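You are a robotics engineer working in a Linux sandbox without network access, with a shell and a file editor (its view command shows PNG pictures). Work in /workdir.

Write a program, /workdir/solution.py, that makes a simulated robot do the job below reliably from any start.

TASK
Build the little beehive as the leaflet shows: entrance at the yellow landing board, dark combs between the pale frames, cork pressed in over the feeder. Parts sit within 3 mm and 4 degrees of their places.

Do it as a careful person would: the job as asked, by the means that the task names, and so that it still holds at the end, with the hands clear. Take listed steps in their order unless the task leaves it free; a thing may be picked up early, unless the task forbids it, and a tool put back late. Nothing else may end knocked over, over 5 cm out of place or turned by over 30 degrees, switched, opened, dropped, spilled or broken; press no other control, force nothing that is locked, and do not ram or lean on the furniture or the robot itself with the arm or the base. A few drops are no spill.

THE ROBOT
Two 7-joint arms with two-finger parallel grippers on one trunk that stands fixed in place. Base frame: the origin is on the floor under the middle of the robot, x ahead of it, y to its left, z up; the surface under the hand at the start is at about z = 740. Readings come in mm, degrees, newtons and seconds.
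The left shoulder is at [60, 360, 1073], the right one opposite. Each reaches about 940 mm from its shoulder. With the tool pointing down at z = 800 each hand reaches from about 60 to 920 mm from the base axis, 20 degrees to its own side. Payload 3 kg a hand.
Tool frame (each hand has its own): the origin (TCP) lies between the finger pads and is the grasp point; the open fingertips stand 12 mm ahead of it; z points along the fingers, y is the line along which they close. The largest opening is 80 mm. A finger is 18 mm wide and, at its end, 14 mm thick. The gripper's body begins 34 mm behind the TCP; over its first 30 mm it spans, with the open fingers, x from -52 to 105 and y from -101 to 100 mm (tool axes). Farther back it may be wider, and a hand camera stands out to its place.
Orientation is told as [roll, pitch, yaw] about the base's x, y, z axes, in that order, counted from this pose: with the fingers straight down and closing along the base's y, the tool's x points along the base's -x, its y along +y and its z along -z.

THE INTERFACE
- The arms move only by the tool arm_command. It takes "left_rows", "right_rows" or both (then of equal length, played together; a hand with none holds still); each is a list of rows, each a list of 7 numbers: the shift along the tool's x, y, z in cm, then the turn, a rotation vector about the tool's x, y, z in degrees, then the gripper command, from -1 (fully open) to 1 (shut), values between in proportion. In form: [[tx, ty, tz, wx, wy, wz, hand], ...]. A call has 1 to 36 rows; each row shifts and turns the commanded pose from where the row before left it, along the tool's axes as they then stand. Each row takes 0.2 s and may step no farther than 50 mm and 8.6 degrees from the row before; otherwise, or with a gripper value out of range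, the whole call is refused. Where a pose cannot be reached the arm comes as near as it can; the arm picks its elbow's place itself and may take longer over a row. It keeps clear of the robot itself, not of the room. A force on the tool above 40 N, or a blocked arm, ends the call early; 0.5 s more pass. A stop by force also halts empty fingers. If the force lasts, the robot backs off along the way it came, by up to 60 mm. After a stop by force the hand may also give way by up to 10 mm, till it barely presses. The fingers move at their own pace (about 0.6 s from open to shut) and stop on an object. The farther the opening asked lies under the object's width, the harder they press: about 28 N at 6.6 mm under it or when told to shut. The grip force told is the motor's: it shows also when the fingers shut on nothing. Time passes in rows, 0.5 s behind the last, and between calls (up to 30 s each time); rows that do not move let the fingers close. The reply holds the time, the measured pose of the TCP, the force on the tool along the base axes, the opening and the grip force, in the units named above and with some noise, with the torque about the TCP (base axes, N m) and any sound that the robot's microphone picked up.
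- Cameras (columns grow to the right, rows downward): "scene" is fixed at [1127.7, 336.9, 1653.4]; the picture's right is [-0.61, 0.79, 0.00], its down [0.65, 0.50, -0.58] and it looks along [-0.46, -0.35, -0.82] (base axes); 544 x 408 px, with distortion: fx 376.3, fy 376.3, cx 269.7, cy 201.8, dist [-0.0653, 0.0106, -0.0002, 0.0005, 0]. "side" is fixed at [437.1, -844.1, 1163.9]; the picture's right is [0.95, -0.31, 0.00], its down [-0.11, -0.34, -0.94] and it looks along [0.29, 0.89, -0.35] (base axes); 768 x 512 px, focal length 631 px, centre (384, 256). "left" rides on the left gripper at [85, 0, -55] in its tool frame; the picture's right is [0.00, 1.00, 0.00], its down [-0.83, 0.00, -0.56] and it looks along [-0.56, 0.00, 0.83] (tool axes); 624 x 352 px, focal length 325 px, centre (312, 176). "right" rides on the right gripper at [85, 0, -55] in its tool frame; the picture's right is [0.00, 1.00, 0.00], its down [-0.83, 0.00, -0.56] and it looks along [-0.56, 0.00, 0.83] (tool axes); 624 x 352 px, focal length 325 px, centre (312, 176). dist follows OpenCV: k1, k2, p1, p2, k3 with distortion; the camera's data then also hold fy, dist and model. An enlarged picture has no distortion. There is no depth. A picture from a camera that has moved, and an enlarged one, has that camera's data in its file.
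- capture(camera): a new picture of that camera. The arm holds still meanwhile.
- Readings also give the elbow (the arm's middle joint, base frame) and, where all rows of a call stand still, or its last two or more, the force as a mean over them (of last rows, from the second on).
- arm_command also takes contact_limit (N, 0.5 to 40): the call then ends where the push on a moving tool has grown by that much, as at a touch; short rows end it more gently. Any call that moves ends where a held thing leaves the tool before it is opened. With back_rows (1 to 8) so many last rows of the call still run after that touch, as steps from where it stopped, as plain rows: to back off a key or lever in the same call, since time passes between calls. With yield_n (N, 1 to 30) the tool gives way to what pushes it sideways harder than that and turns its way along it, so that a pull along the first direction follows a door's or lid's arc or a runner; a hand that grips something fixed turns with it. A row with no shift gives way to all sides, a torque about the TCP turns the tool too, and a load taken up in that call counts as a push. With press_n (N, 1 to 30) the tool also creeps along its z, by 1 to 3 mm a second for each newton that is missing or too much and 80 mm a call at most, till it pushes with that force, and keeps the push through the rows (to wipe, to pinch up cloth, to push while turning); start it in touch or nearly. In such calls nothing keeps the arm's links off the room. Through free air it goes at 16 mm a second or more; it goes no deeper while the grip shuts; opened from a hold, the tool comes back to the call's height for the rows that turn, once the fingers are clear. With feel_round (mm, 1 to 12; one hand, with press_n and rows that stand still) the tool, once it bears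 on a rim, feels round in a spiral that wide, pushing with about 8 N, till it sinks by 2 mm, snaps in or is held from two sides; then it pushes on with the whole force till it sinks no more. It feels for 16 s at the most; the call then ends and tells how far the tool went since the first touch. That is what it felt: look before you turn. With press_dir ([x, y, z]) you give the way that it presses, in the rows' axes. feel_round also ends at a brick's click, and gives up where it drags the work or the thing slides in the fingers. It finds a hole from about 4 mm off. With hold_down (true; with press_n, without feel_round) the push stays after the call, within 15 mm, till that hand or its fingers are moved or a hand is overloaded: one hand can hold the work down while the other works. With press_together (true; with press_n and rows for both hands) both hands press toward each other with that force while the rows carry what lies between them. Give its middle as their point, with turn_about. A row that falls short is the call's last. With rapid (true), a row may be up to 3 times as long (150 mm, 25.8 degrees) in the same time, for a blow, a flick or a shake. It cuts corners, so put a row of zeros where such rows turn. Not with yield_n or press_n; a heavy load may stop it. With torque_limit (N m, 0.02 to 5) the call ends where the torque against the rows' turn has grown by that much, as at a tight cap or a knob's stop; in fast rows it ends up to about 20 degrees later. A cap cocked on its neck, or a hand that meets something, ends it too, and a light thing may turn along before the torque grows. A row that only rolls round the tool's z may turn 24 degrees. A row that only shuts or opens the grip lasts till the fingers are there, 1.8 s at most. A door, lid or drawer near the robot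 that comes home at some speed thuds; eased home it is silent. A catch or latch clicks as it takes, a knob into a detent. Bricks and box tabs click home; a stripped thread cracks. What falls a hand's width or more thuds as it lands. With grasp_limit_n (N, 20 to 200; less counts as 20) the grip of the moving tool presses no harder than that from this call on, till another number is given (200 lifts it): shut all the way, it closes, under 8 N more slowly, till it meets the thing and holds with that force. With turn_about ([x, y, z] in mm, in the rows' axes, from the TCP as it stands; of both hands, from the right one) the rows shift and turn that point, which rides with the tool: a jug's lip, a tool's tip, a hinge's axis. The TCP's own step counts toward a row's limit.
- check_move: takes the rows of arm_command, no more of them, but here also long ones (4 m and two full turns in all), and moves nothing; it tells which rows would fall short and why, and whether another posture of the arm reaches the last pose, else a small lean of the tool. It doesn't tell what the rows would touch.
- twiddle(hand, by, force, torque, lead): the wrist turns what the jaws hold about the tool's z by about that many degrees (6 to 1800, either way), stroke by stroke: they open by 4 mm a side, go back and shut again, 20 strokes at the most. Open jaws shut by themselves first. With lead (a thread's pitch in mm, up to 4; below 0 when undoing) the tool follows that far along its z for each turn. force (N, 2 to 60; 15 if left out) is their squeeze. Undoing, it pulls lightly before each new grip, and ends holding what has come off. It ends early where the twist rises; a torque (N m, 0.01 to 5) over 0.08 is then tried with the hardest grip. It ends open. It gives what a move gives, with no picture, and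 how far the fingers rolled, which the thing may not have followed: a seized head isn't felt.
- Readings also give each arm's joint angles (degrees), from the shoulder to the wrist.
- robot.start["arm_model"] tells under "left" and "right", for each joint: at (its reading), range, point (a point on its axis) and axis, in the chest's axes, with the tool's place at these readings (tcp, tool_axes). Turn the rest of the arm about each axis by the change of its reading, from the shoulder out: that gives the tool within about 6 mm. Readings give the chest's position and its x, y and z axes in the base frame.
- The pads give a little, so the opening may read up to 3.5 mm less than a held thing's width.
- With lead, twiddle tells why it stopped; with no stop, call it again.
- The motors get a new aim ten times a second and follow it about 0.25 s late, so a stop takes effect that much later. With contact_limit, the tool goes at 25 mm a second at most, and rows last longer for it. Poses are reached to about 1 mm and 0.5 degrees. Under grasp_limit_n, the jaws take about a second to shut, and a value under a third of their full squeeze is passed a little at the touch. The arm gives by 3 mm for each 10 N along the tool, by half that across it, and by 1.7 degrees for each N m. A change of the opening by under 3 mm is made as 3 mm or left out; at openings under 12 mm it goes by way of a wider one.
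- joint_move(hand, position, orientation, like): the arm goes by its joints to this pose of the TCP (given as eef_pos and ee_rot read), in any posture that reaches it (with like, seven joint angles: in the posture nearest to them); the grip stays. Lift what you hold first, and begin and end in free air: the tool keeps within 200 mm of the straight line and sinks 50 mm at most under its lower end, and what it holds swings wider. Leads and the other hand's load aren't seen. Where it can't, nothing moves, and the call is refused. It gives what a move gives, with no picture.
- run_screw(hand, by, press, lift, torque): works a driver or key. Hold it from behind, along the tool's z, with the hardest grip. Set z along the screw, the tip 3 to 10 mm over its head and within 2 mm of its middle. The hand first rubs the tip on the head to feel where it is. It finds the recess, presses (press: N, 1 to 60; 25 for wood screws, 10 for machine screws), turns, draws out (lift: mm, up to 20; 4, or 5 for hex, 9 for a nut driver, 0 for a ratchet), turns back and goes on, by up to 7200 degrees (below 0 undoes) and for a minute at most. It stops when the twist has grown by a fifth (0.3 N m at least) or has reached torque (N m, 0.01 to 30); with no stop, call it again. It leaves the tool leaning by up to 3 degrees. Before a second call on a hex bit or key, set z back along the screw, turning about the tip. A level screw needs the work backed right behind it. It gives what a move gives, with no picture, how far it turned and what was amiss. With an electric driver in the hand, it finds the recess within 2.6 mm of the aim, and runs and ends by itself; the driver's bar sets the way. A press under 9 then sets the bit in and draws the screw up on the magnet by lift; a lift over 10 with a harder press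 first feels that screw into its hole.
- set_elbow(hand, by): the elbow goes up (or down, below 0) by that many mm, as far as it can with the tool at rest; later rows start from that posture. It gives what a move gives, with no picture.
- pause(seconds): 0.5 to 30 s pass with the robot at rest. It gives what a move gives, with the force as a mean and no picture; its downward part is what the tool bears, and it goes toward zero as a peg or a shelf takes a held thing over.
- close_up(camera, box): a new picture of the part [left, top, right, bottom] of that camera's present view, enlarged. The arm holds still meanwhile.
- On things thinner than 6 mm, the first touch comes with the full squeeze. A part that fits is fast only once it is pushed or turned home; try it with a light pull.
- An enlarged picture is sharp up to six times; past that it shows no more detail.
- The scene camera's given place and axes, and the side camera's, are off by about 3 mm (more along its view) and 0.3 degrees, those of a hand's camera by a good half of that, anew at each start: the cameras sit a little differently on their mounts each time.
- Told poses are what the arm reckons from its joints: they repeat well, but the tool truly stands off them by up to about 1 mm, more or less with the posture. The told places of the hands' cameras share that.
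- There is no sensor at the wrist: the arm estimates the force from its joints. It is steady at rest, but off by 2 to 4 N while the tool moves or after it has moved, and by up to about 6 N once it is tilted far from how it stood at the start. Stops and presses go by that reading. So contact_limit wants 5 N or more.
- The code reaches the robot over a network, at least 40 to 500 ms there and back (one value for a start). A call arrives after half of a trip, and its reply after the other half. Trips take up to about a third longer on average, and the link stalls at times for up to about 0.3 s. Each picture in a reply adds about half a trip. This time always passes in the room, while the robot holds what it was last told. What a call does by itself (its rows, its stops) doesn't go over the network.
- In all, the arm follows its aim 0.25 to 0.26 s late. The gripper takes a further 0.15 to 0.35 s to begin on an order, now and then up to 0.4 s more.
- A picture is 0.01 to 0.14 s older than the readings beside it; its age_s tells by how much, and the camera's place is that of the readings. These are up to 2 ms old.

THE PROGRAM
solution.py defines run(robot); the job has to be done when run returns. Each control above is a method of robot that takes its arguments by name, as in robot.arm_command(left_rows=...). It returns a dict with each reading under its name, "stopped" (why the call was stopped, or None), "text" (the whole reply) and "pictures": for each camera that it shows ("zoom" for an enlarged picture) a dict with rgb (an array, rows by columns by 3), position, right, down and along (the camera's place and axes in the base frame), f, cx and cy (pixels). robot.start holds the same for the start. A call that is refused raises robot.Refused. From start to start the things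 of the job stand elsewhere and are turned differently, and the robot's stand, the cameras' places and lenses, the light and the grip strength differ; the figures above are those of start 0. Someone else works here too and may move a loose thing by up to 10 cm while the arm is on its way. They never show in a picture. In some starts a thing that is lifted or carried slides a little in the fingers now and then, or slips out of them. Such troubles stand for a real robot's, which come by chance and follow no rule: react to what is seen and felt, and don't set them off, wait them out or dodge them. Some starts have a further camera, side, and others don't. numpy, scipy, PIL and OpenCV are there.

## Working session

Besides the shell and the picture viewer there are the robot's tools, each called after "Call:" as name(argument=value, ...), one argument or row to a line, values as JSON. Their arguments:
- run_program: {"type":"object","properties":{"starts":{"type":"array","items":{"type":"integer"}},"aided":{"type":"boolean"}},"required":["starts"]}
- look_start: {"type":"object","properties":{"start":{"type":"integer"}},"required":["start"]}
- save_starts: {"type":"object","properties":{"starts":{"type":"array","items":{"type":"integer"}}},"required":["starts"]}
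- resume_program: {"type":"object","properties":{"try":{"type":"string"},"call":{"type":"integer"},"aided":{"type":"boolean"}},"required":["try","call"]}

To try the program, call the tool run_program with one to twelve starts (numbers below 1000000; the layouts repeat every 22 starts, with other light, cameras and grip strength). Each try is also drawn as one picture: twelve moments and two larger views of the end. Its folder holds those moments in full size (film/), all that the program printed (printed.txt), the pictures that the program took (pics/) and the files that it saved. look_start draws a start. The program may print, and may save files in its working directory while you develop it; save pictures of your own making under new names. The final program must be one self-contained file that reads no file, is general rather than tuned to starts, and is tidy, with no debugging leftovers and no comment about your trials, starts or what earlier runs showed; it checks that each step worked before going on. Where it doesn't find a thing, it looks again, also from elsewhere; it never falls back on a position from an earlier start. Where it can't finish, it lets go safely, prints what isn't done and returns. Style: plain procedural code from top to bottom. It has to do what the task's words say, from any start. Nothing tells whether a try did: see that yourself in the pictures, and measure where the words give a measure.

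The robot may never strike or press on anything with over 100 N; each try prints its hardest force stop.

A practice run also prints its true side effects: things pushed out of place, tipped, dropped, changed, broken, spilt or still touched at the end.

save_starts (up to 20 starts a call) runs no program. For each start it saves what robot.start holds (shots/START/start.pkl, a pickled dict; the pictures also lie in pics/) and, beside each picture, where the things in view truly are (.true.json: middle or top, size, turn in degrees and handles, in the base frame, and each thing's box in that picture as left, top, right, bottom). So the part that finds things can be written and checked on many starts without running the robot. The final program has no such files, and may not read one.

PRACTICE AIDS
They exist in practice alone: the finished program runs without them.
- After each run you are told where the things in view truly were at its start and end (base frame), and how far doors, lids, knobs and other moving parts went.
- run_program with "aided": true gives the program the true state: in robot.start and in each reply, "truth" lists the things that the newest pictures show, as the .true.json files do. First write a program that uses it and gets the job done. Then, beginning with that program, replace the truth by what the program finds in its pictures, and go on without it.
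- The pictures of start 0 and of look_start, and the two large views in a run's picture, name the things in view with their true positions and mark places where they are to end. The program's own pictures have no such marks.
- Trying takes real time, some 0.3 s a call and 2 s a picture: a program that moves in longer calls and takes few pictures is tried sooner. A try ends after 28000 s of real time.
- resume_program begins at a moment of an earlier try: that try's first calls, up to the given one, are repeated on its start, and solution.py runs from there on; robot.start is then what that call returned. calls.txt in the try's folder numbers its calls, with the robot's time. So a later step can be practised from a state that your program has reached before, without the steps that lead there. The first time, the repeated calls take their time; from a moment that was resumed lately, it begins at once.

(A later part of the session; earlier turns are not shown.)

```bash
cd /workdir && cat exp/topple.py && for d in runs/076_start*; do echo "== $d"; tail -15 $d/printed.txt | cut -c1-220; done
```

```text
_attempt2, _plain = attempt, _run
PLAN = {}


def attempt(robot, step, side, name, seats=()):
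    if step is fit_wall and len(built) == PLAN.get("built"):
        dice = PLAN.pop("dice")
        PLAN.clear()
        _attempt2(robot, lambda *a: bring(*a), side, name, seats)
        face = dice.choice([-1, 1])
        cross = dice.random() < 0.25
        seat = seats[0]
        if cross:
            spot = pose((0, 35 * len(built) + dice.uniform(0, 15), 0), yaw=dice.choice([-90, 90]) + dice.uniform(-8, 8)) @ shift(0, -face * 45, 22)
        else:
            spot = pose((dice.uniform(-60, 50), 0, 0), yaw=heading(seat) + dice.uniform(-1, 1)) @ shift(0, -face * 46.5, 22)
        goal = places["floor"] @ spot @ pose(roll=-face * 14) @ shift(z=105)
        print("PLAN", len(built), "face", face, "cross", cross, untwist(spot).round())
        travel(robot, side, carry(side, shift(z=115) @ goal))
        move(robot, side, carry(side, goal), step=8, contact_limit=8)
        hands[side]["holds"] = None
        set_opening(robot, side, 50)
        move(robot, side, hands[side]["aim"] @ shift(z=-60), step=15, rest=5)
        astray.add(name)
        _attempt2(robot, step, side, name, seats)
        print("DONE")
        raise SystemExit
    return _attempt2(robot, step, side, name, seats)


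def _run(robot):
    dice = np.random.default_rng(int(robot.start["pictures"]["scene"]["rgb"].astype(int).sum()))
    PLAN.update(built=int(dice.choice([0, 0, 1])), dice=dice)
    try:
        _plain(robot)
    except SystemExit:
        pass
== runs/076_start1072
  #81 t253.6 l n0 [ 604.8  590.  1090.1    0.    -0.2   89.8] err [ 0.   0.2 -0.1  0.  -0.2  0.2] F [ 0.3 -1.5  0.3] w 15.9 
#81 joints [-18.1   6.8  -4.9 107.2   0.4  66.1  66.6] [-17.1    6.81  -6.03 107.11   0.78  66.12  66.59]
#82 reach every row is in reach
  #83 t255.5 l n5 [ 605.6  590.  1009.4    0.    -0.2   89.8] err [ 0.  -0.6  0.6  0.  -0.2  0.2] F [ 0.  -0.6  0.8] w 15.9 
  #84 t258.5 l n12 [605.1 589.9 865.1   0.   -0.2  89.8] err [ 0.1 -0.1 -0.1  0.  -0.2  0.2] F [0.  0.3 1.1] w 15.9 
  #85 t260.5 l n7 [604.9 590.2 830.8   0.   -0.2  89.8] err [-0.2  0.1  0.2  0.  -0.2  0.2] F [-1.4 -0.2  0.5] w 15.9 
  #86 t262.5 l n12 [604.6 590.1 825.2   0.1  -0.1  89.7] err [ -0.1   0.4 -10.2  -0.1  -0.1   0.3] F [ 0.9 -0.3  1.8] w 15.9 stopped in row 7 (left hand): the force on the tool changed by as much as was as
  #87 t263.8 l n3 [604.6 590.1 825.1   0.1  -0.1  89.7] err [ 0.  -0.   0.4  0.   0.  -0. ] F [0.8 0.  1.8] w 15.9 
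  #88 t265.0 l n1 [604.7 590.2 825.1   0.1  -0.1  90.1] err [-0.1 -0.1  0.4 -0.   0.  -0.4] F [ 0.  -0.8  1.4] w 31.8 
  #89 t266.2 l n3 [604.8 590.  855.4   0.1  -0.1  90. ] err [ 0.  -0.1  0.1 -0.   0.  -0.3] F [-0.2 -1.1 -1. ] w 31.8 
  #90 t267.5 l n3 [605.1 589.8 879.8   0.1  -0.1  90.1] err [ 0.2 -0.4  0.7 -0.   0.  -0.4] F [0.2 0.4 0.8] w 31.8 
  #91 t272.7 l n23 [ 470.7  519.5 1129.3    0.1   -0.3    0.2] err [-0.7 -0.5  0.7 -0.1 -0.3 -0.2] F [ 0.  -0.3 -0.7] w 31.8 
  #92 t277.4 r n20 [ 468.9 -520.  1130.4   -0.2   -0.1   -0.1] err [ 1.1  0.  -0.4  0.2 -0.1  0.1] F [0.8 0.3 0.5] w 80.1 
Not fitted: long wall 1, long wall 2, entrance wall, vent wall, feeder, comb 1, comb 2, pale frame 1, pale frame 2, cover, cork, roof
                                                                                                                                                                                                                            
== runs/076_start1073
#131 locate long wall 1 [683.2  55.6 764.5  89.3   0.2 166.8] 0.84 
#131 proper inf [  0.    3.5 -20.  180.    0.  180. ] [0. 0. 0. 0. 0. 0.] 16.00 0.00
#131 makeshift 300
#131 way out [  31.6   166.79  120.   1327.4   256.79   40.    103.4   346.79   95.   2023.6   436.79   55.  ]
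#131 push out [665.  10. 740.   0.   0. -15.] 120.00
#131 nudges inf
#131 nudges inf
#131 nudges inf
#131 nudges inf
#131 nudges inf
#131 nudges inf
Stopped: the long wall 1 cannot be got out of the hive
  #132 t484.1 l n21 [ 470.3  520.3 1130.8   -0.1    0.1    0.2] err [-0.3  0.3 -0.8  0.1  0.1 -0.2] F [ 0.3 -0.3  0. ] w 79.8 
Not fitted: long wall 1, entrance wall, vent wall, feeder, comb 1, comb 2, pale frame 1, pale frame 2, cover, cork, roof
                                                                                                                                                                                                                            
== runs/076_start1074
  #120 t394.0 l n0 [ 766.1  311.2 1089.4    0.     0.1   88.1] err [-0.1  0.4  0.6  0.   0.1 -0. ] F [ 1.4  0.1 -1.3] w 15.8 
#120 joints [ 16.8  30.5 -17.8  74.1   9.3  76.8  87.3] [ 17.2   30.7  -18.37  73.87   9.51  76.91  87.18]
#121 reach every row is in reach
  #122 t396.1 l n5 [ 766.7  311.3 1009.9    0.     0.1   88. ] err [-0.2 -0.2  0.1 -0.   0.1  0.1] F [ 0.   1.6 -1.6] w 15.8 
  #123 t399.2 l n11 [766.  311.3 874.6   0.    0.1  88.1] err [-0.2  0.5  0.4  0.   0.1 -0. ] F [-0.1 -0.9 -1.2] w 15.8 
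  #124 t401.4 l n7 [766.5 311.1 840.6   0.    0.2  88.1] err [-0.   0.   0.4  0.   0.2 -0. ] F [-1.   2.6 -0.3] w 15.8 
  #125 t403.1 l n12 [766.7 311.3 839.6   0.    0.3  88. ] err [ -0.2  -0.2 -14.6  -0.    0.3   0.1] F [-0.2  1.9  1.2] w 15.8 stopped in row 4 (left hand): the force on the tool changed by as much as was as
  #126 t404.5 l n3 [766.7 311.4 839.6   0.    0.3  88. ] err [-0.1  0.   0.3 -0.   0.   0. ] F [-0.5  2.   1.7] w 15.8 
  #127 t405.9 l n1 [766.7 311.3 839.7   0.    0.3  88. ] err [-0.   0.   0.2 -0.   0.   0. ] F [-0.2  2.   1.3] w 31.9 
  #128 t407.4 l n3 [766.5 311.5 869.5   0.    0.3  88. ] err [-0.   0.2  0.4  0.   0.   0. ] F [-0.5  1.8 -0.6] w 31.9 
  #129 t408.8 l n3 [766.9 310.8 895.    0.    0.3  88. ] err [ 0.8 -0.2 -0.1  0.   0.   0. ] F [ 0.   2.  -1.4] w 31.9 
  #130 t414.3 l n23 [ 469.5  517.9 1130.9    0.2   -0.1    0.1] err [ 0.5 -2.1 -0.9 -0.2 -0.1 -0.1] F [0.8 1.2 0.4] w 31.9 
  #131 t419.1 r n20 [ 469.5 -519.6 1131.1   -0.1    0.1    0. ] err [ 0.5  0.4 -1.1  0.1  0.1 -0. ] F [ 1.5 -1.7  1. ] w 80.1 
Not fitted: long wall 1, long wall 2, entrance wall, vent wall, feeder, comb 1, comb 2, pale frame 1, pale frame 2, cover, cork, roof
                                                                                                                                                                                                                            
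== runs/076_start1075
  #73 t249.5 l n12 [605.  560.6 864.5   0.    0.2 -90.1] err [ 0.6  0.   0.5 -0.   0.2  0.1] F [ 0.9 -1.4  0.5] w 15.6 
  #74 t251.6 l n7 [605.3 559.9 830.2   0.    0.2 -90.1] err [-0.1  0.3  0.8 -0.   0.2  0.1] F [-0.6  0.1  0.1] w 15.6 
  #75 t253.4 l n12 [605.2 560.4 825.4   0.    0.2 -90.1] err [  0.4   0.2 -10.4  -0.    0.2   0.1] F [-1.5  0.7  1.6] w 15.6 stopped in row 5 (left hand): the force on the tool changed by as much as was as
  #76 t254.7 l n3 [605.2 560.4 825.4   0.    0.2 -90.1] err [-0.   0.   0.3  0.   0.  -0. ] F [-1.6  0.7  2.8] w 15.6 
  #77 t256.0 l n1 [605.2 560.4 825.2   0.    0.2 -90.1] err [-0.   0.   0.5  0.   0.  -0. ] F [-1.   0.   1.5] w 31.5 
  #78 t257.3 l n3 [604.8 560.1 855.3  -0.1   0.2 -90.1] err [-0.2 -0.4  0.4  0.1 -0.   0. ] F [-0.8  1.1 -1.4] w 31.5 
  #79 t258.7 l n3 [604.8 560.1 880.2   0.    0.2 -90.1] err [-0.1 -0.4  0.5  0.   0.  -0. ] F [-1.2 -0.3  0. ] w 31.5 
  #80 t264.0 l n23 [ 469.9  520.6 1129.4   -0.3    0.1   -0.1] err [0.1 0.6 0.6 0.3 0.1 0.1] F [-0.6  1.   0.8] w 31.5 
  #81 t268.7 r n20 [ 444.6 -522.3 1109.8    1.4   -2.2   -1.5] err [25.4 -2.3 20.2 -1.4 -2.2  1.5] F [-0.1  1.   0.4] w 80.0 
  #82 t269.9 r n1 [ 444.6 -522.2 1109.9    1.4   -2.2   -1.5] err [-0.   0.1 -0.1  0.  -0.   0. ] F [-0.2  1.   0.3] w 80.0 
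  #83 t271.9 r n0 [ 469.8 -519.8 1130.5    0.3   -0.     0.2] err [ 0.2  0.2 -0.5 -0.3  0.  -0.2] F [-1.5  0.8  0.7] w 80.0 
#83 joints [-17.9 -20.9  -3.2 131.9  -0.9  69.1 -20.7] [-17.39 -21.02  -3.51 131.99  -1.35  69.   -20.18]
  #84 t272.9 r n2 [ 469.7 -519.8 1130.5    0.2    0.     0.2] err [ 0.3  0.2 -0.5 -0.2  0.  -0.2] F [-1.3  0.7  0.4] w 80.0 
Not fitted: long wall 1, long wall 2, entrance wall, vent wall, feeder, comb 1, comb 2, pale frame 1, pale frame 2, cover, cork, roof
                                                                                                                                                                                                                            
== runs/076_start1076
  #70 t234.7 l n0 [ 604.9  530.2 1090.2   -0.2   -0.2  -90.1] err [ 0.2 -0.1 -0.2  0.2 -0.2  0.1] F [ 0.7 -1.6 -1.9] w 15.8 
#70 joints [ -20.2    3.3    2.9  111.5    0.    65.4 -107.5] [ -14.26    3.21   -3.14  111.72    0.19   65.08 -107.48]
#71 reach every row is in reach
  #72 t236.4 l n5 [ 605.3  530.  1009.5   -0.1   -0.2  -90.2] err [ 0.   0.3  0.5  0.1 -0.2  0.2] F [ 0.5 -0.1 -0.4] w 15.8 
  #73 t239.4 l n12 [604.9 530.2 864.8  -0.1  -0.2 -90.2] err [ 0.2 -0.1  0.2  0.1 -0.2  0.2] F [ 0.   0.5 -0.2] w 15.8 
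  #74 t241.4 l n7 [604.8 530.2 830.6  -0.1  -0.2 -90.2] err [ 0.2 -0.2  0.4  0.1 -0.2  0.2] F [-0.4  0.  -1.6] w 15.8 
  #75 t243.3 l n12 [604.7 530.1 825.1  -0.2   0.1 -90.1] err [  0.1  -0.3 -10.1   0.2   0.1   0.1] F [ 0.1  1.  -0.1] w 15.8 stopped in row 6 (left hand): the force on the tool changed by as much as was as
  #76 t244.5 l n3 [604.8 530.1 825.1  -0.2   0.1 -90.1] err [-0.   0.1  0.3 -0.  -0.  -0. ] F [ 0.2  0.8 -0.6] w 15.8 
  #77 t245.7 l n1 [604.8 530.1 825.1  -0.2   0.2 -90.1] err [-0.   0.1  0.3  0.   0.1 -0. ] F [ 0.1  0.9 -0.1] w 31.8 
  #78 t246.9 l n3 [605.  530.3 855.4  -0.2   0.2 -90.1] err [ 0.3  0.2 -0.   0.   0.1 -0. ] F [ 1.  -0.2 -1.1] w 31.8 
  #79 t248.1 l n3 [604.7 530.  880.6  -0.2   0.2 -90.1] err [-0.  -0.2 -0.2  0.   0.1 -0. ] F [-0.2 -0.6 -2.8] w 31.8 
  #80 t253.3 l n23 [ 469.   520.4 1129.9   -0.4   -0.2   -0.1] err [ 1.   0.4  0.1  0.4 -0.2  0.1] F [ 1.6 -0.5 -1.5] w 31.8 
  #81 t257.9 r n20 [ 470.1 -520.5 1130.5   -0.1   -0.2    0.1] err [-0.1 -0.5 -0.5  0.1 -0.2 -0.1] F [3.6 2.  0.5] w 80.0 
Not fitted: long wall 1, long wall 2, entrance wall, vent wall, feeder, comb 1, comb 2, pale frame 1, pale frame 2, cover, cork, roof
                                                                                                                                                                                                                            
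== runs/076_start1077
  #70 t232.6 l n0 [ 753.3  649.3 1090.     0.    -0.2    0. ] err [-0.1  0.1  0.   0.  -0.2  0. ] F [ 1.5 -2.2 -4.3] w 16.0 
#70 joints [-21.3  41.8  -2.5  54.    1.8  84.  -23.3] [-21.1   42.01  -2.8   53.65   1.87  84.37 -23.37]
#71 reach every row is in reach
  #72 t234.5 l n6 [ 754.9  650.2 1010.3    0.    -0.2    0. ] err [ 0.1  0.2 -0.3  0.  -0.2  0. ] F [ 0.2 -0.5 -2.6] w 16.0 
  #73 t237.6 l n12 [755.2 649.8 864.8   0.   -0.2   0. ] err [-0.2 -0.2  0.2  0.  -0.2  0. ] F [ 0.9  0.4 -2. ] w 16.0 
  #74 t239.6 l n7 [755.2 649.8 831.2   0.   -0.2   0. ] err [-0.2 -0.2 -0.2  0.  -0.2  0. ] F [ 1.2 -0.3 -1.7] w 16.0 
  #75 t241.9 l n12 [755.3 649.9 824.6   0.   -0.1   0. ] err [-0.3 -0.1 -9.6  0.  -0.1  0. ] F [ 0.   0.7 -2.2] w 16.0 stopped in row 8 (left hand): the force on the tool changed by as much as was as
  #76 t243.1 l n3 [755.4 649.8 824.6   0.   -0.2   0. ] err [-0.1 -0.1  0.3  0.  -0.1  0. ] F [ 0.4  0.9 -3. ] w 16.0 
  #77 t244.3 l n1 [754.3 650.1 824.7   0.   -0.2   0. ] err [ 1.   0.2  0.2  0.  -0.1  0. ] F [ 0.5  0.5 -2.5] w 32.0 
  #78 t245.6 l n3 [755.1 649.9 854.3   0.   -0.2   0. ] err [ 0.1  0.   0.6  0.  -0.1  0. ] F [ 1.  -2.  -1.5] w 32.0 
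  #79 t246.8 l n3 [755.1 649.8 879.6   0.   -0.2   0. ] err [ 0.1 -0.1  0.3  0.  -0.1  0. ] F [ 1.5  0.4 -2.8] w 32.0  heard: thud
  #80 t251.4 l n20 [ 469.6  520.4 1129.9    0.2    0.2    0. ] err [ 0.4  0.4  0.1 -0.2  0.2  0. ] F [ 0.8  0.2 -1.9] w 32.0  heard: thud, thud
  #81 t256.0 r n20 [ 470.2 -519.4 1129.7    0.1    0.     0.2] err [-0.2  0.6  0.3 -0.1  0.  -0.2] F [ 0.2 -0.3 -0.5] w 80.0 
Not fitted: long wall 1, long wall 2, entrance wall, vent wall, feeder, comb 1, comb 2, pale frame 1, pale frame 2, cover, cork, roof
                                                                                                                                                                                                                            
== runs/076_start1078
  #77 t263.4 l n0 [ 579.5  530.  1090.4   -0.1    0.   -90. ] err [ 0.  -0.5 -0.4  0.1 -0.  -0. ] F [-0.6 -1.3 -1.1] w 15.7 
#77 joints [ -19.1   -0.9    1.1  116.7   -0.1   64.3 -108.1] [ -14.38   -0.88   -3.71  116.74   -0.06   64.14 -108.06]
#78 reach every row is in reach
  #79 t265.3 l n5 [ 579.3  529.5 1009.5   -0.2    0.   -90. ] err [-0.5 -0.7  0.5  0.2 -0.  -0. ] F [0.5 0.  0.9] w 15.7 
  #80 t268.4 l n12 [580.3 529.8 865.1  -0.1   0.  -90.1] err [-0.2  0.3 -0.1  0.1  0.   0.1] F [ 1.1 -2.7  0.8] w 15.7 
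  #81 t270.5 l n7 [580.1 530.1 830.4  -0.2  -0.1 -90.1] err [ 0.1  0.1  0.6  0.2 -0.1  0.1] F [ 1.1 -0.3 -1.2] w 15.7 
  #82 t271.8 l n12 [580.2 530.3 830.3  -0.1  -0.2 -90. ] err [  0.3   0.2 -15.3   0.1  -0.2   0. ] F [-0.6 -0.7  1.4] w 15.7 stopped in row 3 (left hand): the force on the tool changed by as much as was as
  #83 t273.1 l n3 [580.2 530.2 830.3  -0.1  -0.1 -90. ] err [-0.1  0.   0.3 -0.   0.1 -0. ] F [-0.6 -0.7  1.5] w 15.7 
  #84 t274.4 l n1 [580.2 530.2 830.3  -0.1  -0.1 -90. ] err [-0.1  0.   0.3 -0.   0.1 -0. ] F [-0.6 -0.7  1.3] w 31.6 
  #85 t275.7 l n3 [579.7 529.7 860.4  -0.1  -0.1 -90. ] err [-0.7 -0.6  0.2 -0.   0.1 -0. ] F [-0.2  0.6 -1. ] w 31.6 
  #86 t277.0 l n3 [579.8 529.9 885.5  -0.1  -0.1 -90. ] err [-0.6 -0.5  0.1 -0.   0.1 -0. ] F [ 1.  -0.8 -1.8] w 31.6  heard: thud
  #87 t282.3 l n23 [ 469.5  518.3 1129.3    0.2   -0.1    0. ] err [ 0.5 -1.7  0.7 -0.2 -0.1 -0. ] F [-0.8 -1.3  2.1] w 31.6 
  #88 t286.8 r n19 [ 469.1 -520.5 1130.1    0.2    0.1    0. ] err [ 0.9 -0.5 -0.1 -0.2  0.1  0. ] F [-0.2  1.4 -0.2] w 80.1 
Not fitted: long wall 1, long wall 2, entrance wall, vent wall, feeder, comb 1, comb 2, pale frame 1, pale frame 2, cover, cork, roof
                                                                                                                                                                                                                            
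== runs/076_start1079
  #70 t249.1 l n0 [ 785.7  554.3 1090.2   -0.1    0.3  -89.6] err [-0.5  0.  -0.2  0.1  0.3 -0.4] F [-1.2 -1.1 -2.1] w 15.8 
#70 joints [ -15.6   42.1    1.3   53.5   -1.2   84.5 -104.2] [ -15.     42.16   -0.11   53.36    0.08   84.48 -105.07]
#71 reach every row is in reach
  #72 t251.4 l n6 [ 805.1  560.2 1009.7   -0.1    0.3  -90.1] err [0.2 0.1 0.3 0.1 0.3 0.1] F [ 0.1  0.8 -1.5] w 15.8 
  #73 t254.6 l n12 [805.1 560.1 864.9  -0.1   0.3 -90.1] err [0.1 0.1 0.1 0.1 0.3 0.1] F [-0.2 -0.2 -0.8] w 15.8 
  #74 t256.8 l n7 [804.9 559.8 830.9  -0.1   0.3 -90.1] err [-0.2 -0.1  0.1  0.1  0.3  0.1] F [-0.2 -0.4 -0.2] w 15.8 
  #75 t258.6 l n12 [804.8 560.1 825.8  -0.1   0.3 -90.1] err [  0.1  -0.2 -10.8   0.1   0.3   0.1] F [-1.5  1.2  1.3] w 15.8 stopped in row 5 (left hand): the force on the tool changed by as much as was as
  #76 t260.0 l n3 [804.8 560.1 825.8  -0.1   0.3 -90.1] err [-0.   0.   0.3  0.  -0.   0. ] F [-1.6  1.1  1.5] w 15.8 
  #77 t261.1 l n1 [804.9 560.3 826.   -0.2  -0.2 -90.1] err [ 0.2  0.1  0.1  0.1 -0.5  0. ] F [-1.9  2.  -0.6] w 31.9 
  #78 t262.6 l n3 [804.8 560.  856.2  -0.2  -0.2 -90.1] err [ 0.1 -0.1 -0.1  0.1 -0.5  0. ] F [-1.1 -0.3 -0.8] w 31.9 
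  #79 t264.0 l n3 [804.6 560.1 881.5  -0.2  -0.2 -90.1] err [ 0.3 -0.3 -0.4  0.1 -0.5  0. ] F [ 0.6  1.9 -2.3] w 31.9 
  #80 t269.4 l n23 [ 469.8  520.7 1129.9   -0.5   -0.2   -0. ] err [ 0.2  0.7  0.1  0.5 -0.2  0. ] F [-1.   0.8 -0.6] w 31.9 
  #81 t274.2 r n20 [ 470.9 -519.6 1130.3   -0.1    0.     0.1] err [-0.9  0.4 -0.3  0.1 -0.  -0.1] F [-0.1  0.3 -1.4] w 79.9 
Not fitted: long wall 1, long wall 2, entrance wall, vent wall, feeder, comb 1, comb 2, pale frame 1, pale frame 2, cover, cork, roof
                                                                                                                                                                                                                            
```

```bash
cd /workdir && cat src/1_head.py src/4_motion.py
```

```text
"""Builds the little beehive: walls, frames, inner cover, cork and roof, in the leaflet's order.

Parts are found by matching their edges and colours in the hand cameras' pictures. The hive
floor is first drawn near enough for an upright hand to reach all of it.
Lengths are in mm and angles in degrees; poses are 4 x 4 matrices in the base frame.
"""
import cv2
import numpy as np
from numpy.linalg import inv, norm
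from scipy.spatial.transform import Rotation

TABLE = 740.0
TABLE_X, TABLE_Y = (530.0, 1280.0), (-700.0, 700.0)


# ---------------------------------------------------------------- poses

def pose(place=(0, 0, 0), roll=0.0, pitch=0.0, yaw=0.0):
    T = np.eye(4)
    T[:3, :3] = Rotation.from_euler("xyz", [roll, pitch, yaw], degrees=True).as_matrix()
    T[:3, 3] = place
    return T


def shift(x=0.0, y=0.0, z=0.0):
    return pose((x, y, z))


def shifts(steps):
    return twist(np.concatenate([steps, np.zeros_like(steps)], -1))


def turns(rotations):
    return twist(np.concatenate([np.zeros_like(rotations), rotations], -1))


def twist(step):
    """The pose(s) given by a shift and a rotation vector."""
    step = np.asarray(step, float)
    T = np.tile(np.eye(4), step.shape[:-1] + (1, 1))
    T[..., :3, :3] = Rotation.from_rotvec(step[..., 3:].reshape(-1, 3), degrees=True).as_matrix().reshape(*T.shape[:-2], 3, 3)
    T[..., :3, 3] = step[..., :3]
    return T


def untwist(T):
    return np.r_[T[:3, 3], Rotation.from_matrix(T[:3, :3]).as_rotvec(degrees=True)]


def apart(A, B):
    """The distance and the angle between two poses."""
    step = untwist(inv(A) @ B)
    return norm(step[:3]), norm(step[3:])


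def apply(T, points):
    return np.asarray(points, float) @ np.swapaxes(T[..., :3, :3], -1, -2) + (
        T[..., None, :3, 3] if T.ndim > 2 else T[:3, 3])


def heading(T):
    """How far a pose is turned about the vertical."""
    return np.degrees(np.arctan2(T[..., 1, 0] - T[..., 0, 1], T[..., 0, 0] + T[..., 1, 1]))


def angle_of(cosine):
    return np.degrees(np.arccos(np.clip(cosine, -1, 1)))


def wrap(angle, middle=0.0):
    return (angle - middle + 180) % 360 - 180 + middle


def grid(*axes):
    return np.stack(np.meshgrid(*axes, indexing="ij"), -1).reshape(-1, len(axes)).astype(float)


# ---------------------------------------------------------------- moving

class Setback(Exception):
    """A step did not work out, and may be begun anew."""


class GiveUp(Exception):
    """The job cannot be finished."""


DOWN = np.diag([-1.0, 1.0, -1.0, 1.0])      # the tool with its fingers straight down
CAMERA = pose((85, 0, -55), pitch=-34) @ pose(yaw=90)       # a hand's camera, in the tool's axes
PICTURE, FOCAL = np.array([624, 352]), 325
SIGN = {"left": 1, "right": -1}
OTHER = {"left": "right", "right": "left"}
CLEAR_Z = TABLE + 240                       # at this height the tool, and what it carries, passes over everything
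LONGEST = 716.0                             # the arm from shoulder to wrist, stretched as far as is sound
EASY = np.array([0, 0, 0, 100, 0, 73, -45])         # the middle of each joint's useful range
SPAN = np.array([164, 99, 164, 68, 164, 106, 164])  # and how far that goes to either side


def orientation(T):
    """The roll, pitch and yaw by which the robot knows a tool pose."""
    yaw = direction((T @ DOWN)[:3, 0])
    rest = pose(yaw=-yaw) @ T @ DOWN
    return np.degrees(np.arctan2(-rest[[1, 2], [2, 0]], rest[[1, 0], [1, 0]])).tolist() + [float(yaw)]


def shoulder(side):
    return np.array([60.0, 360.0 * SIGN[side], 1073.0])


def stretch(side, T):
    """How far the wrist is from the shoulder with the tool at T."""
    fingers = T[..., :3, 2]
    way = T[..., :3, 3] - 207 * fingers - shoulder(side)
    along = (way * fingers).sum(-1)
    return np.hypot(along, norm(way - along[..., None] * fingers, axis=-1) - 88)


def drawn_in(side, T, limit=LONGEST - 4):
    """T, drawn toward the shoulder as far as is needed to reach it."""
    way = (shoulder(side) - T[:3, 3]) * (1, 1, 0)
    for back in range(0, 400, 2):
        nearer = shift(*way / norm(way) * back) @ T
        if stretch(side, nearer) <= limit:
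            break
    return nearer


def direction(way):
    return np.degrees(np.arctan2(way[..., 1], way[..., 0]))


def bearing(side, T):
    return direction(T[..., :3, 3] - shoulder(side))


def wrist_turn(side, T):
    """How far the last joint stands from the middle of its range, about, with the tool at T."""
    return wrap(heading(T @ DOWN) - bearing(side, T) + 45 * SIGN[side])


def lean(T):
    return angle_of(-T[..., 2, 2])


def sideways(T):
    return lean(T) > 56


def arm_of(start, side):
    """The arm's joint axes and tool in the base frame, at the given readings."""
    model, chest, tool = start["arm_model"][side], np.eye(4), np.eye(4)
    chest[:3, :3], chest[:3, 3] = np.transpose(start["chest axes"]), start["chest position"]
    tool[:3, :3], tool[:3, 3] = Rotation.from_matrix(np.transpose(model["tool_axes"])).as_matrix(), model["tcp"]
    axes = model["axis"] @ chest[:3, :3].T
    return {"readings": np.array(model["at"]), "points": apply(chest, model["point"]),
            "axes": axes / norm(axes, axis=1, keepdims=True), "tool": chest @ tool}


def arm_at(side, joints):
    """For rows of joint angles: the tool's pose, a point of each joint and its axis."""
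    arm, T, points, axes = hands[side]["arm"], np.tile(np.eye(4), (len(joints), 1, 1)), [], []
    for point, axis, angles in zip(arm["points"], arm["axes"], (joints - arm["readings"]).T):
        points.append(T[:, :3, :3] @ point + T[:, :3, 3])
        axes.append(T[:, :3, :3] @ axis)
        T = T @ shift(*point) @ turns(angles[:, None] * axis) @ shift(*-point)
    return T @ arm["tool"], np.stack(points, 1), np.stack(axes, 1)


def solve(side, poses, joints):
    """Joint angles for tool poses, found from the given ones, and how awkward they are: endlessly if out of range."""
    for ease in 3 * 0.8 ** np.arange(30):
        T, points, axes = arm_at(side, joints)
        spin = Rotation.from_matrix(poses[:, :3, :3] @ np.swapaxes(T[:, :3, :3], 1, 2)).as_rotvec(degrees=True)
        miss = np.c_[(poses - T)[:, :3, 3], 5 * spin]
        slopes = np.concatenate([np.radians(np.cross(axes, T[:, None, :3, 3] - points)), 5 * axes], 2)
        pull = ease * (np.array([1, 2, 4, 1, 1, 1, 0.5]) / 100 + 0.3 * ((joints - EASY) / SPAN) ** 12)
        step = np.linalg.solve(slopes @ np.swapaxes(slopes, 1, 2) + (pull + 0.1 * ease)[:, None] * np.eye(7),
                               slopes @ miss[..., None] - (pull * (joints - EASY))[..., None])[..., 0]
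        joints = wrap(joints + step / np.maximum(1, abs(step).max(1, keepdims=True) / 30), EASY)
    strain = abs(joints - EASY) / SPAN
    ground = relief([hand["holds"] for hand in hands.values()], 50)
    sound = (norm(miss, axis=1) < 1.5) & (strain.max(1) < 0.96) & (height_over(ground, points[:, 4]) > 70)
    return joints, np.where(sound, 120 * (strain ** 8).sum(1) + strain[:, [2, 4]] @ (30, 15), np.inf)


def postures(side, poses):
    """The easiest joint angles for each tool pose, and how awkward they are."""
    seeds = np.array([(0, 10, 0, 110, twisted, 70, -45) for twisted in (0, -120, 120)], float)
    joints, costs = solve(side, poses.repeat(3, 0), np.tile(seeds, (len(poses), 1)))
    best = 3 * np.arange(len(poses)) + costs.reshape(-1, 3).argmin(1)
    return joints[best], costs[best]


def effort(side, poses):
    """How awkward tool poses are for the arm: more so near those that have failed."""
    cost = postures(side, poses)[1] + 0.4 * lean(poses) if len(poses) else np.zeros(0)
    for failed in hands[side]["failed"]:
        angle = angle_of(((poses[:, :3, :3] * failed[:3, :3]).sum((1, 2)) - 1) / 2)
        cost += 150 * np.exp(-(norm(poses[:, :3, 3] - failed[:3, 3], axis=1) / 50) ** 2 - (angle / 35) ** 2)
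    return cost


def note(reply):
    """Takes over the readings of a reply."""
    for side, hand in hands.items():
        if side + "_eef_pos" in reply:
            hand["tool"] = pose(reply[side + "_eef_pos"], *reply[side + "_ee_rot"]) @ DOWN
            hand["opening"] = reply[side + "_gripper_width"]
            hand["force"] = np.array(reply[side + "_contact_force"])
            hand["joints"] = np.array(reply[side + "_joint angles"])
            hand["heard"], hand["stopped"] = reply.get("heard", ""), reply.get("stopped")
            if hand["holds"]:
                places[hand["holds"]] = hand["tool"] @ hand["held"]
    return reply


def check_holds():
    for hand in hands.values():
        if hand["holds"] and hand["opening"] < 4:
            name, hand["holds"] = hand["holds"], None
            astray.add(name)
            raise Setback(f"the {name} slipped out of the fingers")


def rows_along(side, path):
    """The argument that takes a hand through the poses, one a row."""
    steps = [untwist(inv(A) @ B) for A, B in zip([hands[side]["aim"], *path], path)]
    return {side + "_rows": [[*map(float, step[:3] / 10), *map(float, step[3:]), hands[side]["grip"]] for step in steps]}


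def follow(robot, side, path, **options):
    """Runs the tool through the poses. Tells whether it went through without a stop."""
    hand = hands[side]
    for first in range(0, len(path), 36):
        piece = path[first:first + 36]
        reply = note(robot.arm_command(**rows_along(side, piece), **options))
        hand["aim"] = piece[-1]
        distance, angle = apart(hand["aim"], hand["tool"])
        trace("follow", side, reply, len(piece))
        short = reply["stopped"] or angle > 2.5 or (distance > 6 and norm(hand["force"]) < 8)
        if short:
            hand["aim"] = hand["tool"]
        check_holds()
        if short:
            return False
    return True


def line(A, B, step=40.0, turn=7.5):
    """Poses from A to B, at most step and turn apart, with a gentle start and end."""
    distance, angle = apart(A, B)
    count = max(distance / step, angle / turn, 1e-6)
    shares = np.ones(int(np.ceil(count)))
    if count > 1.5 and step > 12:
        shares = np.r_[0.3, 0.7, shares[1:], 0.7, 0.3]
    spin = untwist(inv(A) @ B)[3:]
    return [shift(*(B - A)[:3, 3] * s) @ A @ twist(np.r_[0, 0, 0, spin * s]) for s in np.cumsum(shares) / shares.sum()]


def move(robot, side, *stops, step=40.0, rest=1, **options):
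    """Moves in straight lines through the stops and rests at the last. Tells whether it got there."""
    path = [hands[side]["aim"]]
    for T in stops:
        path += line(path[-1], T, step)
    return follow(robot, side, path[1:] + path[-1:] * rest, **options)


def raised(T, height):
    return shift(z=max(0.0, height - T[2, 3])) @ T


def swing(side, A, B):
    """Poses from A to B that turn the hand the way round that the wrist allows."""
    turn = wrist_turn(side, B) + bearing(side, B) - wrist_turn(side, A) - bearing(side, A)
    unturned = B.copy()
    unturned[:3, :3] = pose(yaw=-turn)[:3, :3] @ B[:3, :3]
    distance, tilt = apart(A, unturned)
    count = int(np.ceil(max(distance / 42, (abs(turn) + tilt) / 8, 1e-6)))
    shares = np.r_[0.3, 0.7, np.ones(count - 1), 0.7, 0.3] if count > 1 else np.ones(1)
    spin, path = untwist(inv(A) @ unturned)[3:], []
    for s in np.cumsum(shares) / shares.sum():
        T = pose(yaw=turn * s) @ A @ twist(np.r_[0, 0, 0, spin * s])
        T[:3, 3] = A[:3, 3] + (B - A)[:3, 3] * s
        path.append(T)
    return path


def high_over(side, T):
    """A pose in free air over T, where the arm may change its posture."""
    if sideways(T):
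        return drawn_in(side, raised(shift(max(0, 620 - T[0, 3])) @ T, CLEAR_Z + 70), LONGEST - 15)
    return drawn_in(side, raised(T, CLEAR_Z + 110), LONGEST - 15)


def rise(robot, side, height=CLEAR_Z, **options):
    start = hands[side]["aim"]
    if sideways(start):
        return move(robot, side, raised(start, TABLE + 150), high_over(side, start), **options)
    return move(robot, side, drawn_in(side, raised(start, height), LONGEST), **options)


def change_posture(robot, side, goal):
    """Takes a hand high over the goal, with the arm in the posture that suits the goal best."""
    hand, T = hands[side], high_over(side, goal)
    joints = solve(side, T[None], postures(side, goal[None])[0])[0][0]
    rise(robot, side, CLEAR_Z + 110, rest=0)
    try:
        reply = note(robot.joint_move(hand=side, position=T[:3, 3].tolist(), orientation=orientation(T), like=joints.tolist()))
        there = not reply["stopped"]
        hand["aim"] = T if there else hand["tool"]
        trace("follow", side, reply, 0)
        check_holds()
    except robot.Refused:
        trace("refused")
        way = arm_at(side, np.linspace(hand["joints"], joints, 3 + int(abs(joints - hand["joints"]).sum() / 8)))[0]
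        there = move(robot, side, *(raised(between, CLEAR_Z + 60) for between in way[1:-1]), T)
    trace("joints", hand["joints"], joints)
    if not there:
        raise Setback(f"the {side} arm did not get into its posture")


def straighten(robot, side):
    """Brings an arm that is twisted, or whose tool leans far, into its usual posture."""
    hand = hands[side]
    if lean(hand["aim"]) > 42 or abs(hand["joints"][4]) > 90:
        y = np.clip(hand["aim"][1, 3] * SIGN[side], 200, 500) * SIGN[side]
        change_posture(robot, side, pose((620, y, CLEAR_Z), yaw=-45 * SIGN[side]) @ DOWN)


def travel(robot, side, goal, height=CLEAR_Z):
    """Goes up, over and down to a goal at which the tool leans little."""
    hand = hands[side]
    straighten(robot, side)
    drifted = abs(hand["joints"][2]) > (45 if hand["joints"][1] > -20 else 30)
    for anew in (drifted and not hand["holds"] and apart(hand["aim"], goal)[0] > 150, True):
        if anew:
            change_posture(robot, side, goal)
        start = hand["aim"]
        if norm((goal - start)[:2, 3]) < 12 and apart(start, goal)[1] < 5:
            path = line(start, goal)
        else:
            up, over = drawn_in(side, raised(start, height), LONGEST), drawn_in(side, raised(goal, height), LONGEST)
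            path = line(start, up) + swing(side, up, over) + line(over, goal)
        there = follow(robot, side, path + [goal])
        if hand["stopped"] or (there and abs(hand["joints"][[0, 2]]).max() < 110):
            break
    if not there:
        raise Setback(f"the {side} arm did not get where it was sent")
    hand["aim"] = hand["aim"] @ twist(0.3 * untwist(inv(hand["aim"]) @ hand["tool"]))


def reach(robot, side, goal, *onward):
    """Goes to a goal at which the tool may lean anyhow, if the arm can also go on from there through the poses given."""
    change_posture(robot, side, goal)
    over = raised(goal, TABLE + 150) if sideways(goal) else drawn_in(side, raised(goal, CLEAR_Z + 30), LONGEST)
    text = robot.check_move(**rows_along(side, [over, goal, *onward]))["text"]
    trace("reach", text)
    if "fall short" in text:
        raise Setback(f"the {side} arm would fall short")
    if not (move(robot, side, over, rest=0) and move(robot, side, goal, step=20)):
        raise Setback(f"the {side} arm did not get where it was sent")


def stand_back(robot, side):
    rest = pose((470, 520 * SIGN[side], 1130)) @ DOWN
    if apart(rest, hands[side]["aim"])[0] > 30:
        travel(robot, side, rest)


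def set_opening(robot, side, width):
    hands[side]["grip"] = float(1 - width / 40)
    return follow(robot, side, [hands[side]["aim"]])


def look(robot, side):
    reply = note(robot.capture(camera=side))
    check_holds()
    return view_of(reply["pictures"][side], side)


def look_closely(robot, side, points):
    """An enlarged picture that holds the points."""
    seen = apply(inv(hands[side]["tool"] @ CAMERA), points)
    at = PICTURE / 2 + FOCAL * seen[:, :2] / np.maximum(seen[:, 2:], 1)
    half = PICTURE / 2 * np.clip(((np.ptp(at, axis=0) + 20) / PICTURE).max(), 0.25, 1)
    centre = np.clip((at.min(0) + at.max(0)) / 2, half, PICTURE - half)
    frame = [int(round(edge)) for edge in (*centre - half, *centre + half)]
    return view_of(note(robot.close_up(camera=side, box=frame))["pictures"]["zoom"], side)


def viewpoint(side, target, distance, yaw, slant=25.0):
    """The tool pose from which the camera has the target in full view, slant degrees from straight down."""
    T = pose(target, pitch=25 - slant, yaw=yaw) @ DOWN
    return drawn_in(side, T @ shift(-85 + 0.42 * distance, 0, 55 - 0.91 * distance), LONGEST - 15)


def gap(points, ignore=()):
    """For each point, how far it is at least from the table's parts."""
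    least = np.full(points.shape[:-1], 1000.0)
    for name, place in places.items():
        if name not in ignore:
            local = apply(inv(place), points.reshape(-1, 3))
            for planes in shape_of(name)["solids"]:
                least = np.minimum(least, (local @ planes[:, :3].T - planes[:, 3]).max(1).reshape(least.shape))
    return least


def hand_points(opening):
    """Points on the fingers, the gripper's body, the camera and the wrist, in the tool's axes."""
    half = opening / 2
    return np.r_[grid([-9, 0, 9], [-half - 14, -half, half, half + 14], [12, 1, -10]), grid(both(11), both(half + 24), [-22]),
                 grid(np.linspace(-36, 36, 6), np.linspace(-104, 104, 15), [-31]),
                 grid(both(36), np.linspace(-104, 104, 9), [-64, -100]),
                 grid(np.linspace(-54, 108, 12), [-26, 0, 26], [-42, -90]), grid([-54, 108], [-19, -13, -6, 6, 13, 19], [-42]),
                 grid(np.linspace(-70, 70, 5), np.linspace(-70, 70, 5), [-140, -190])]
```

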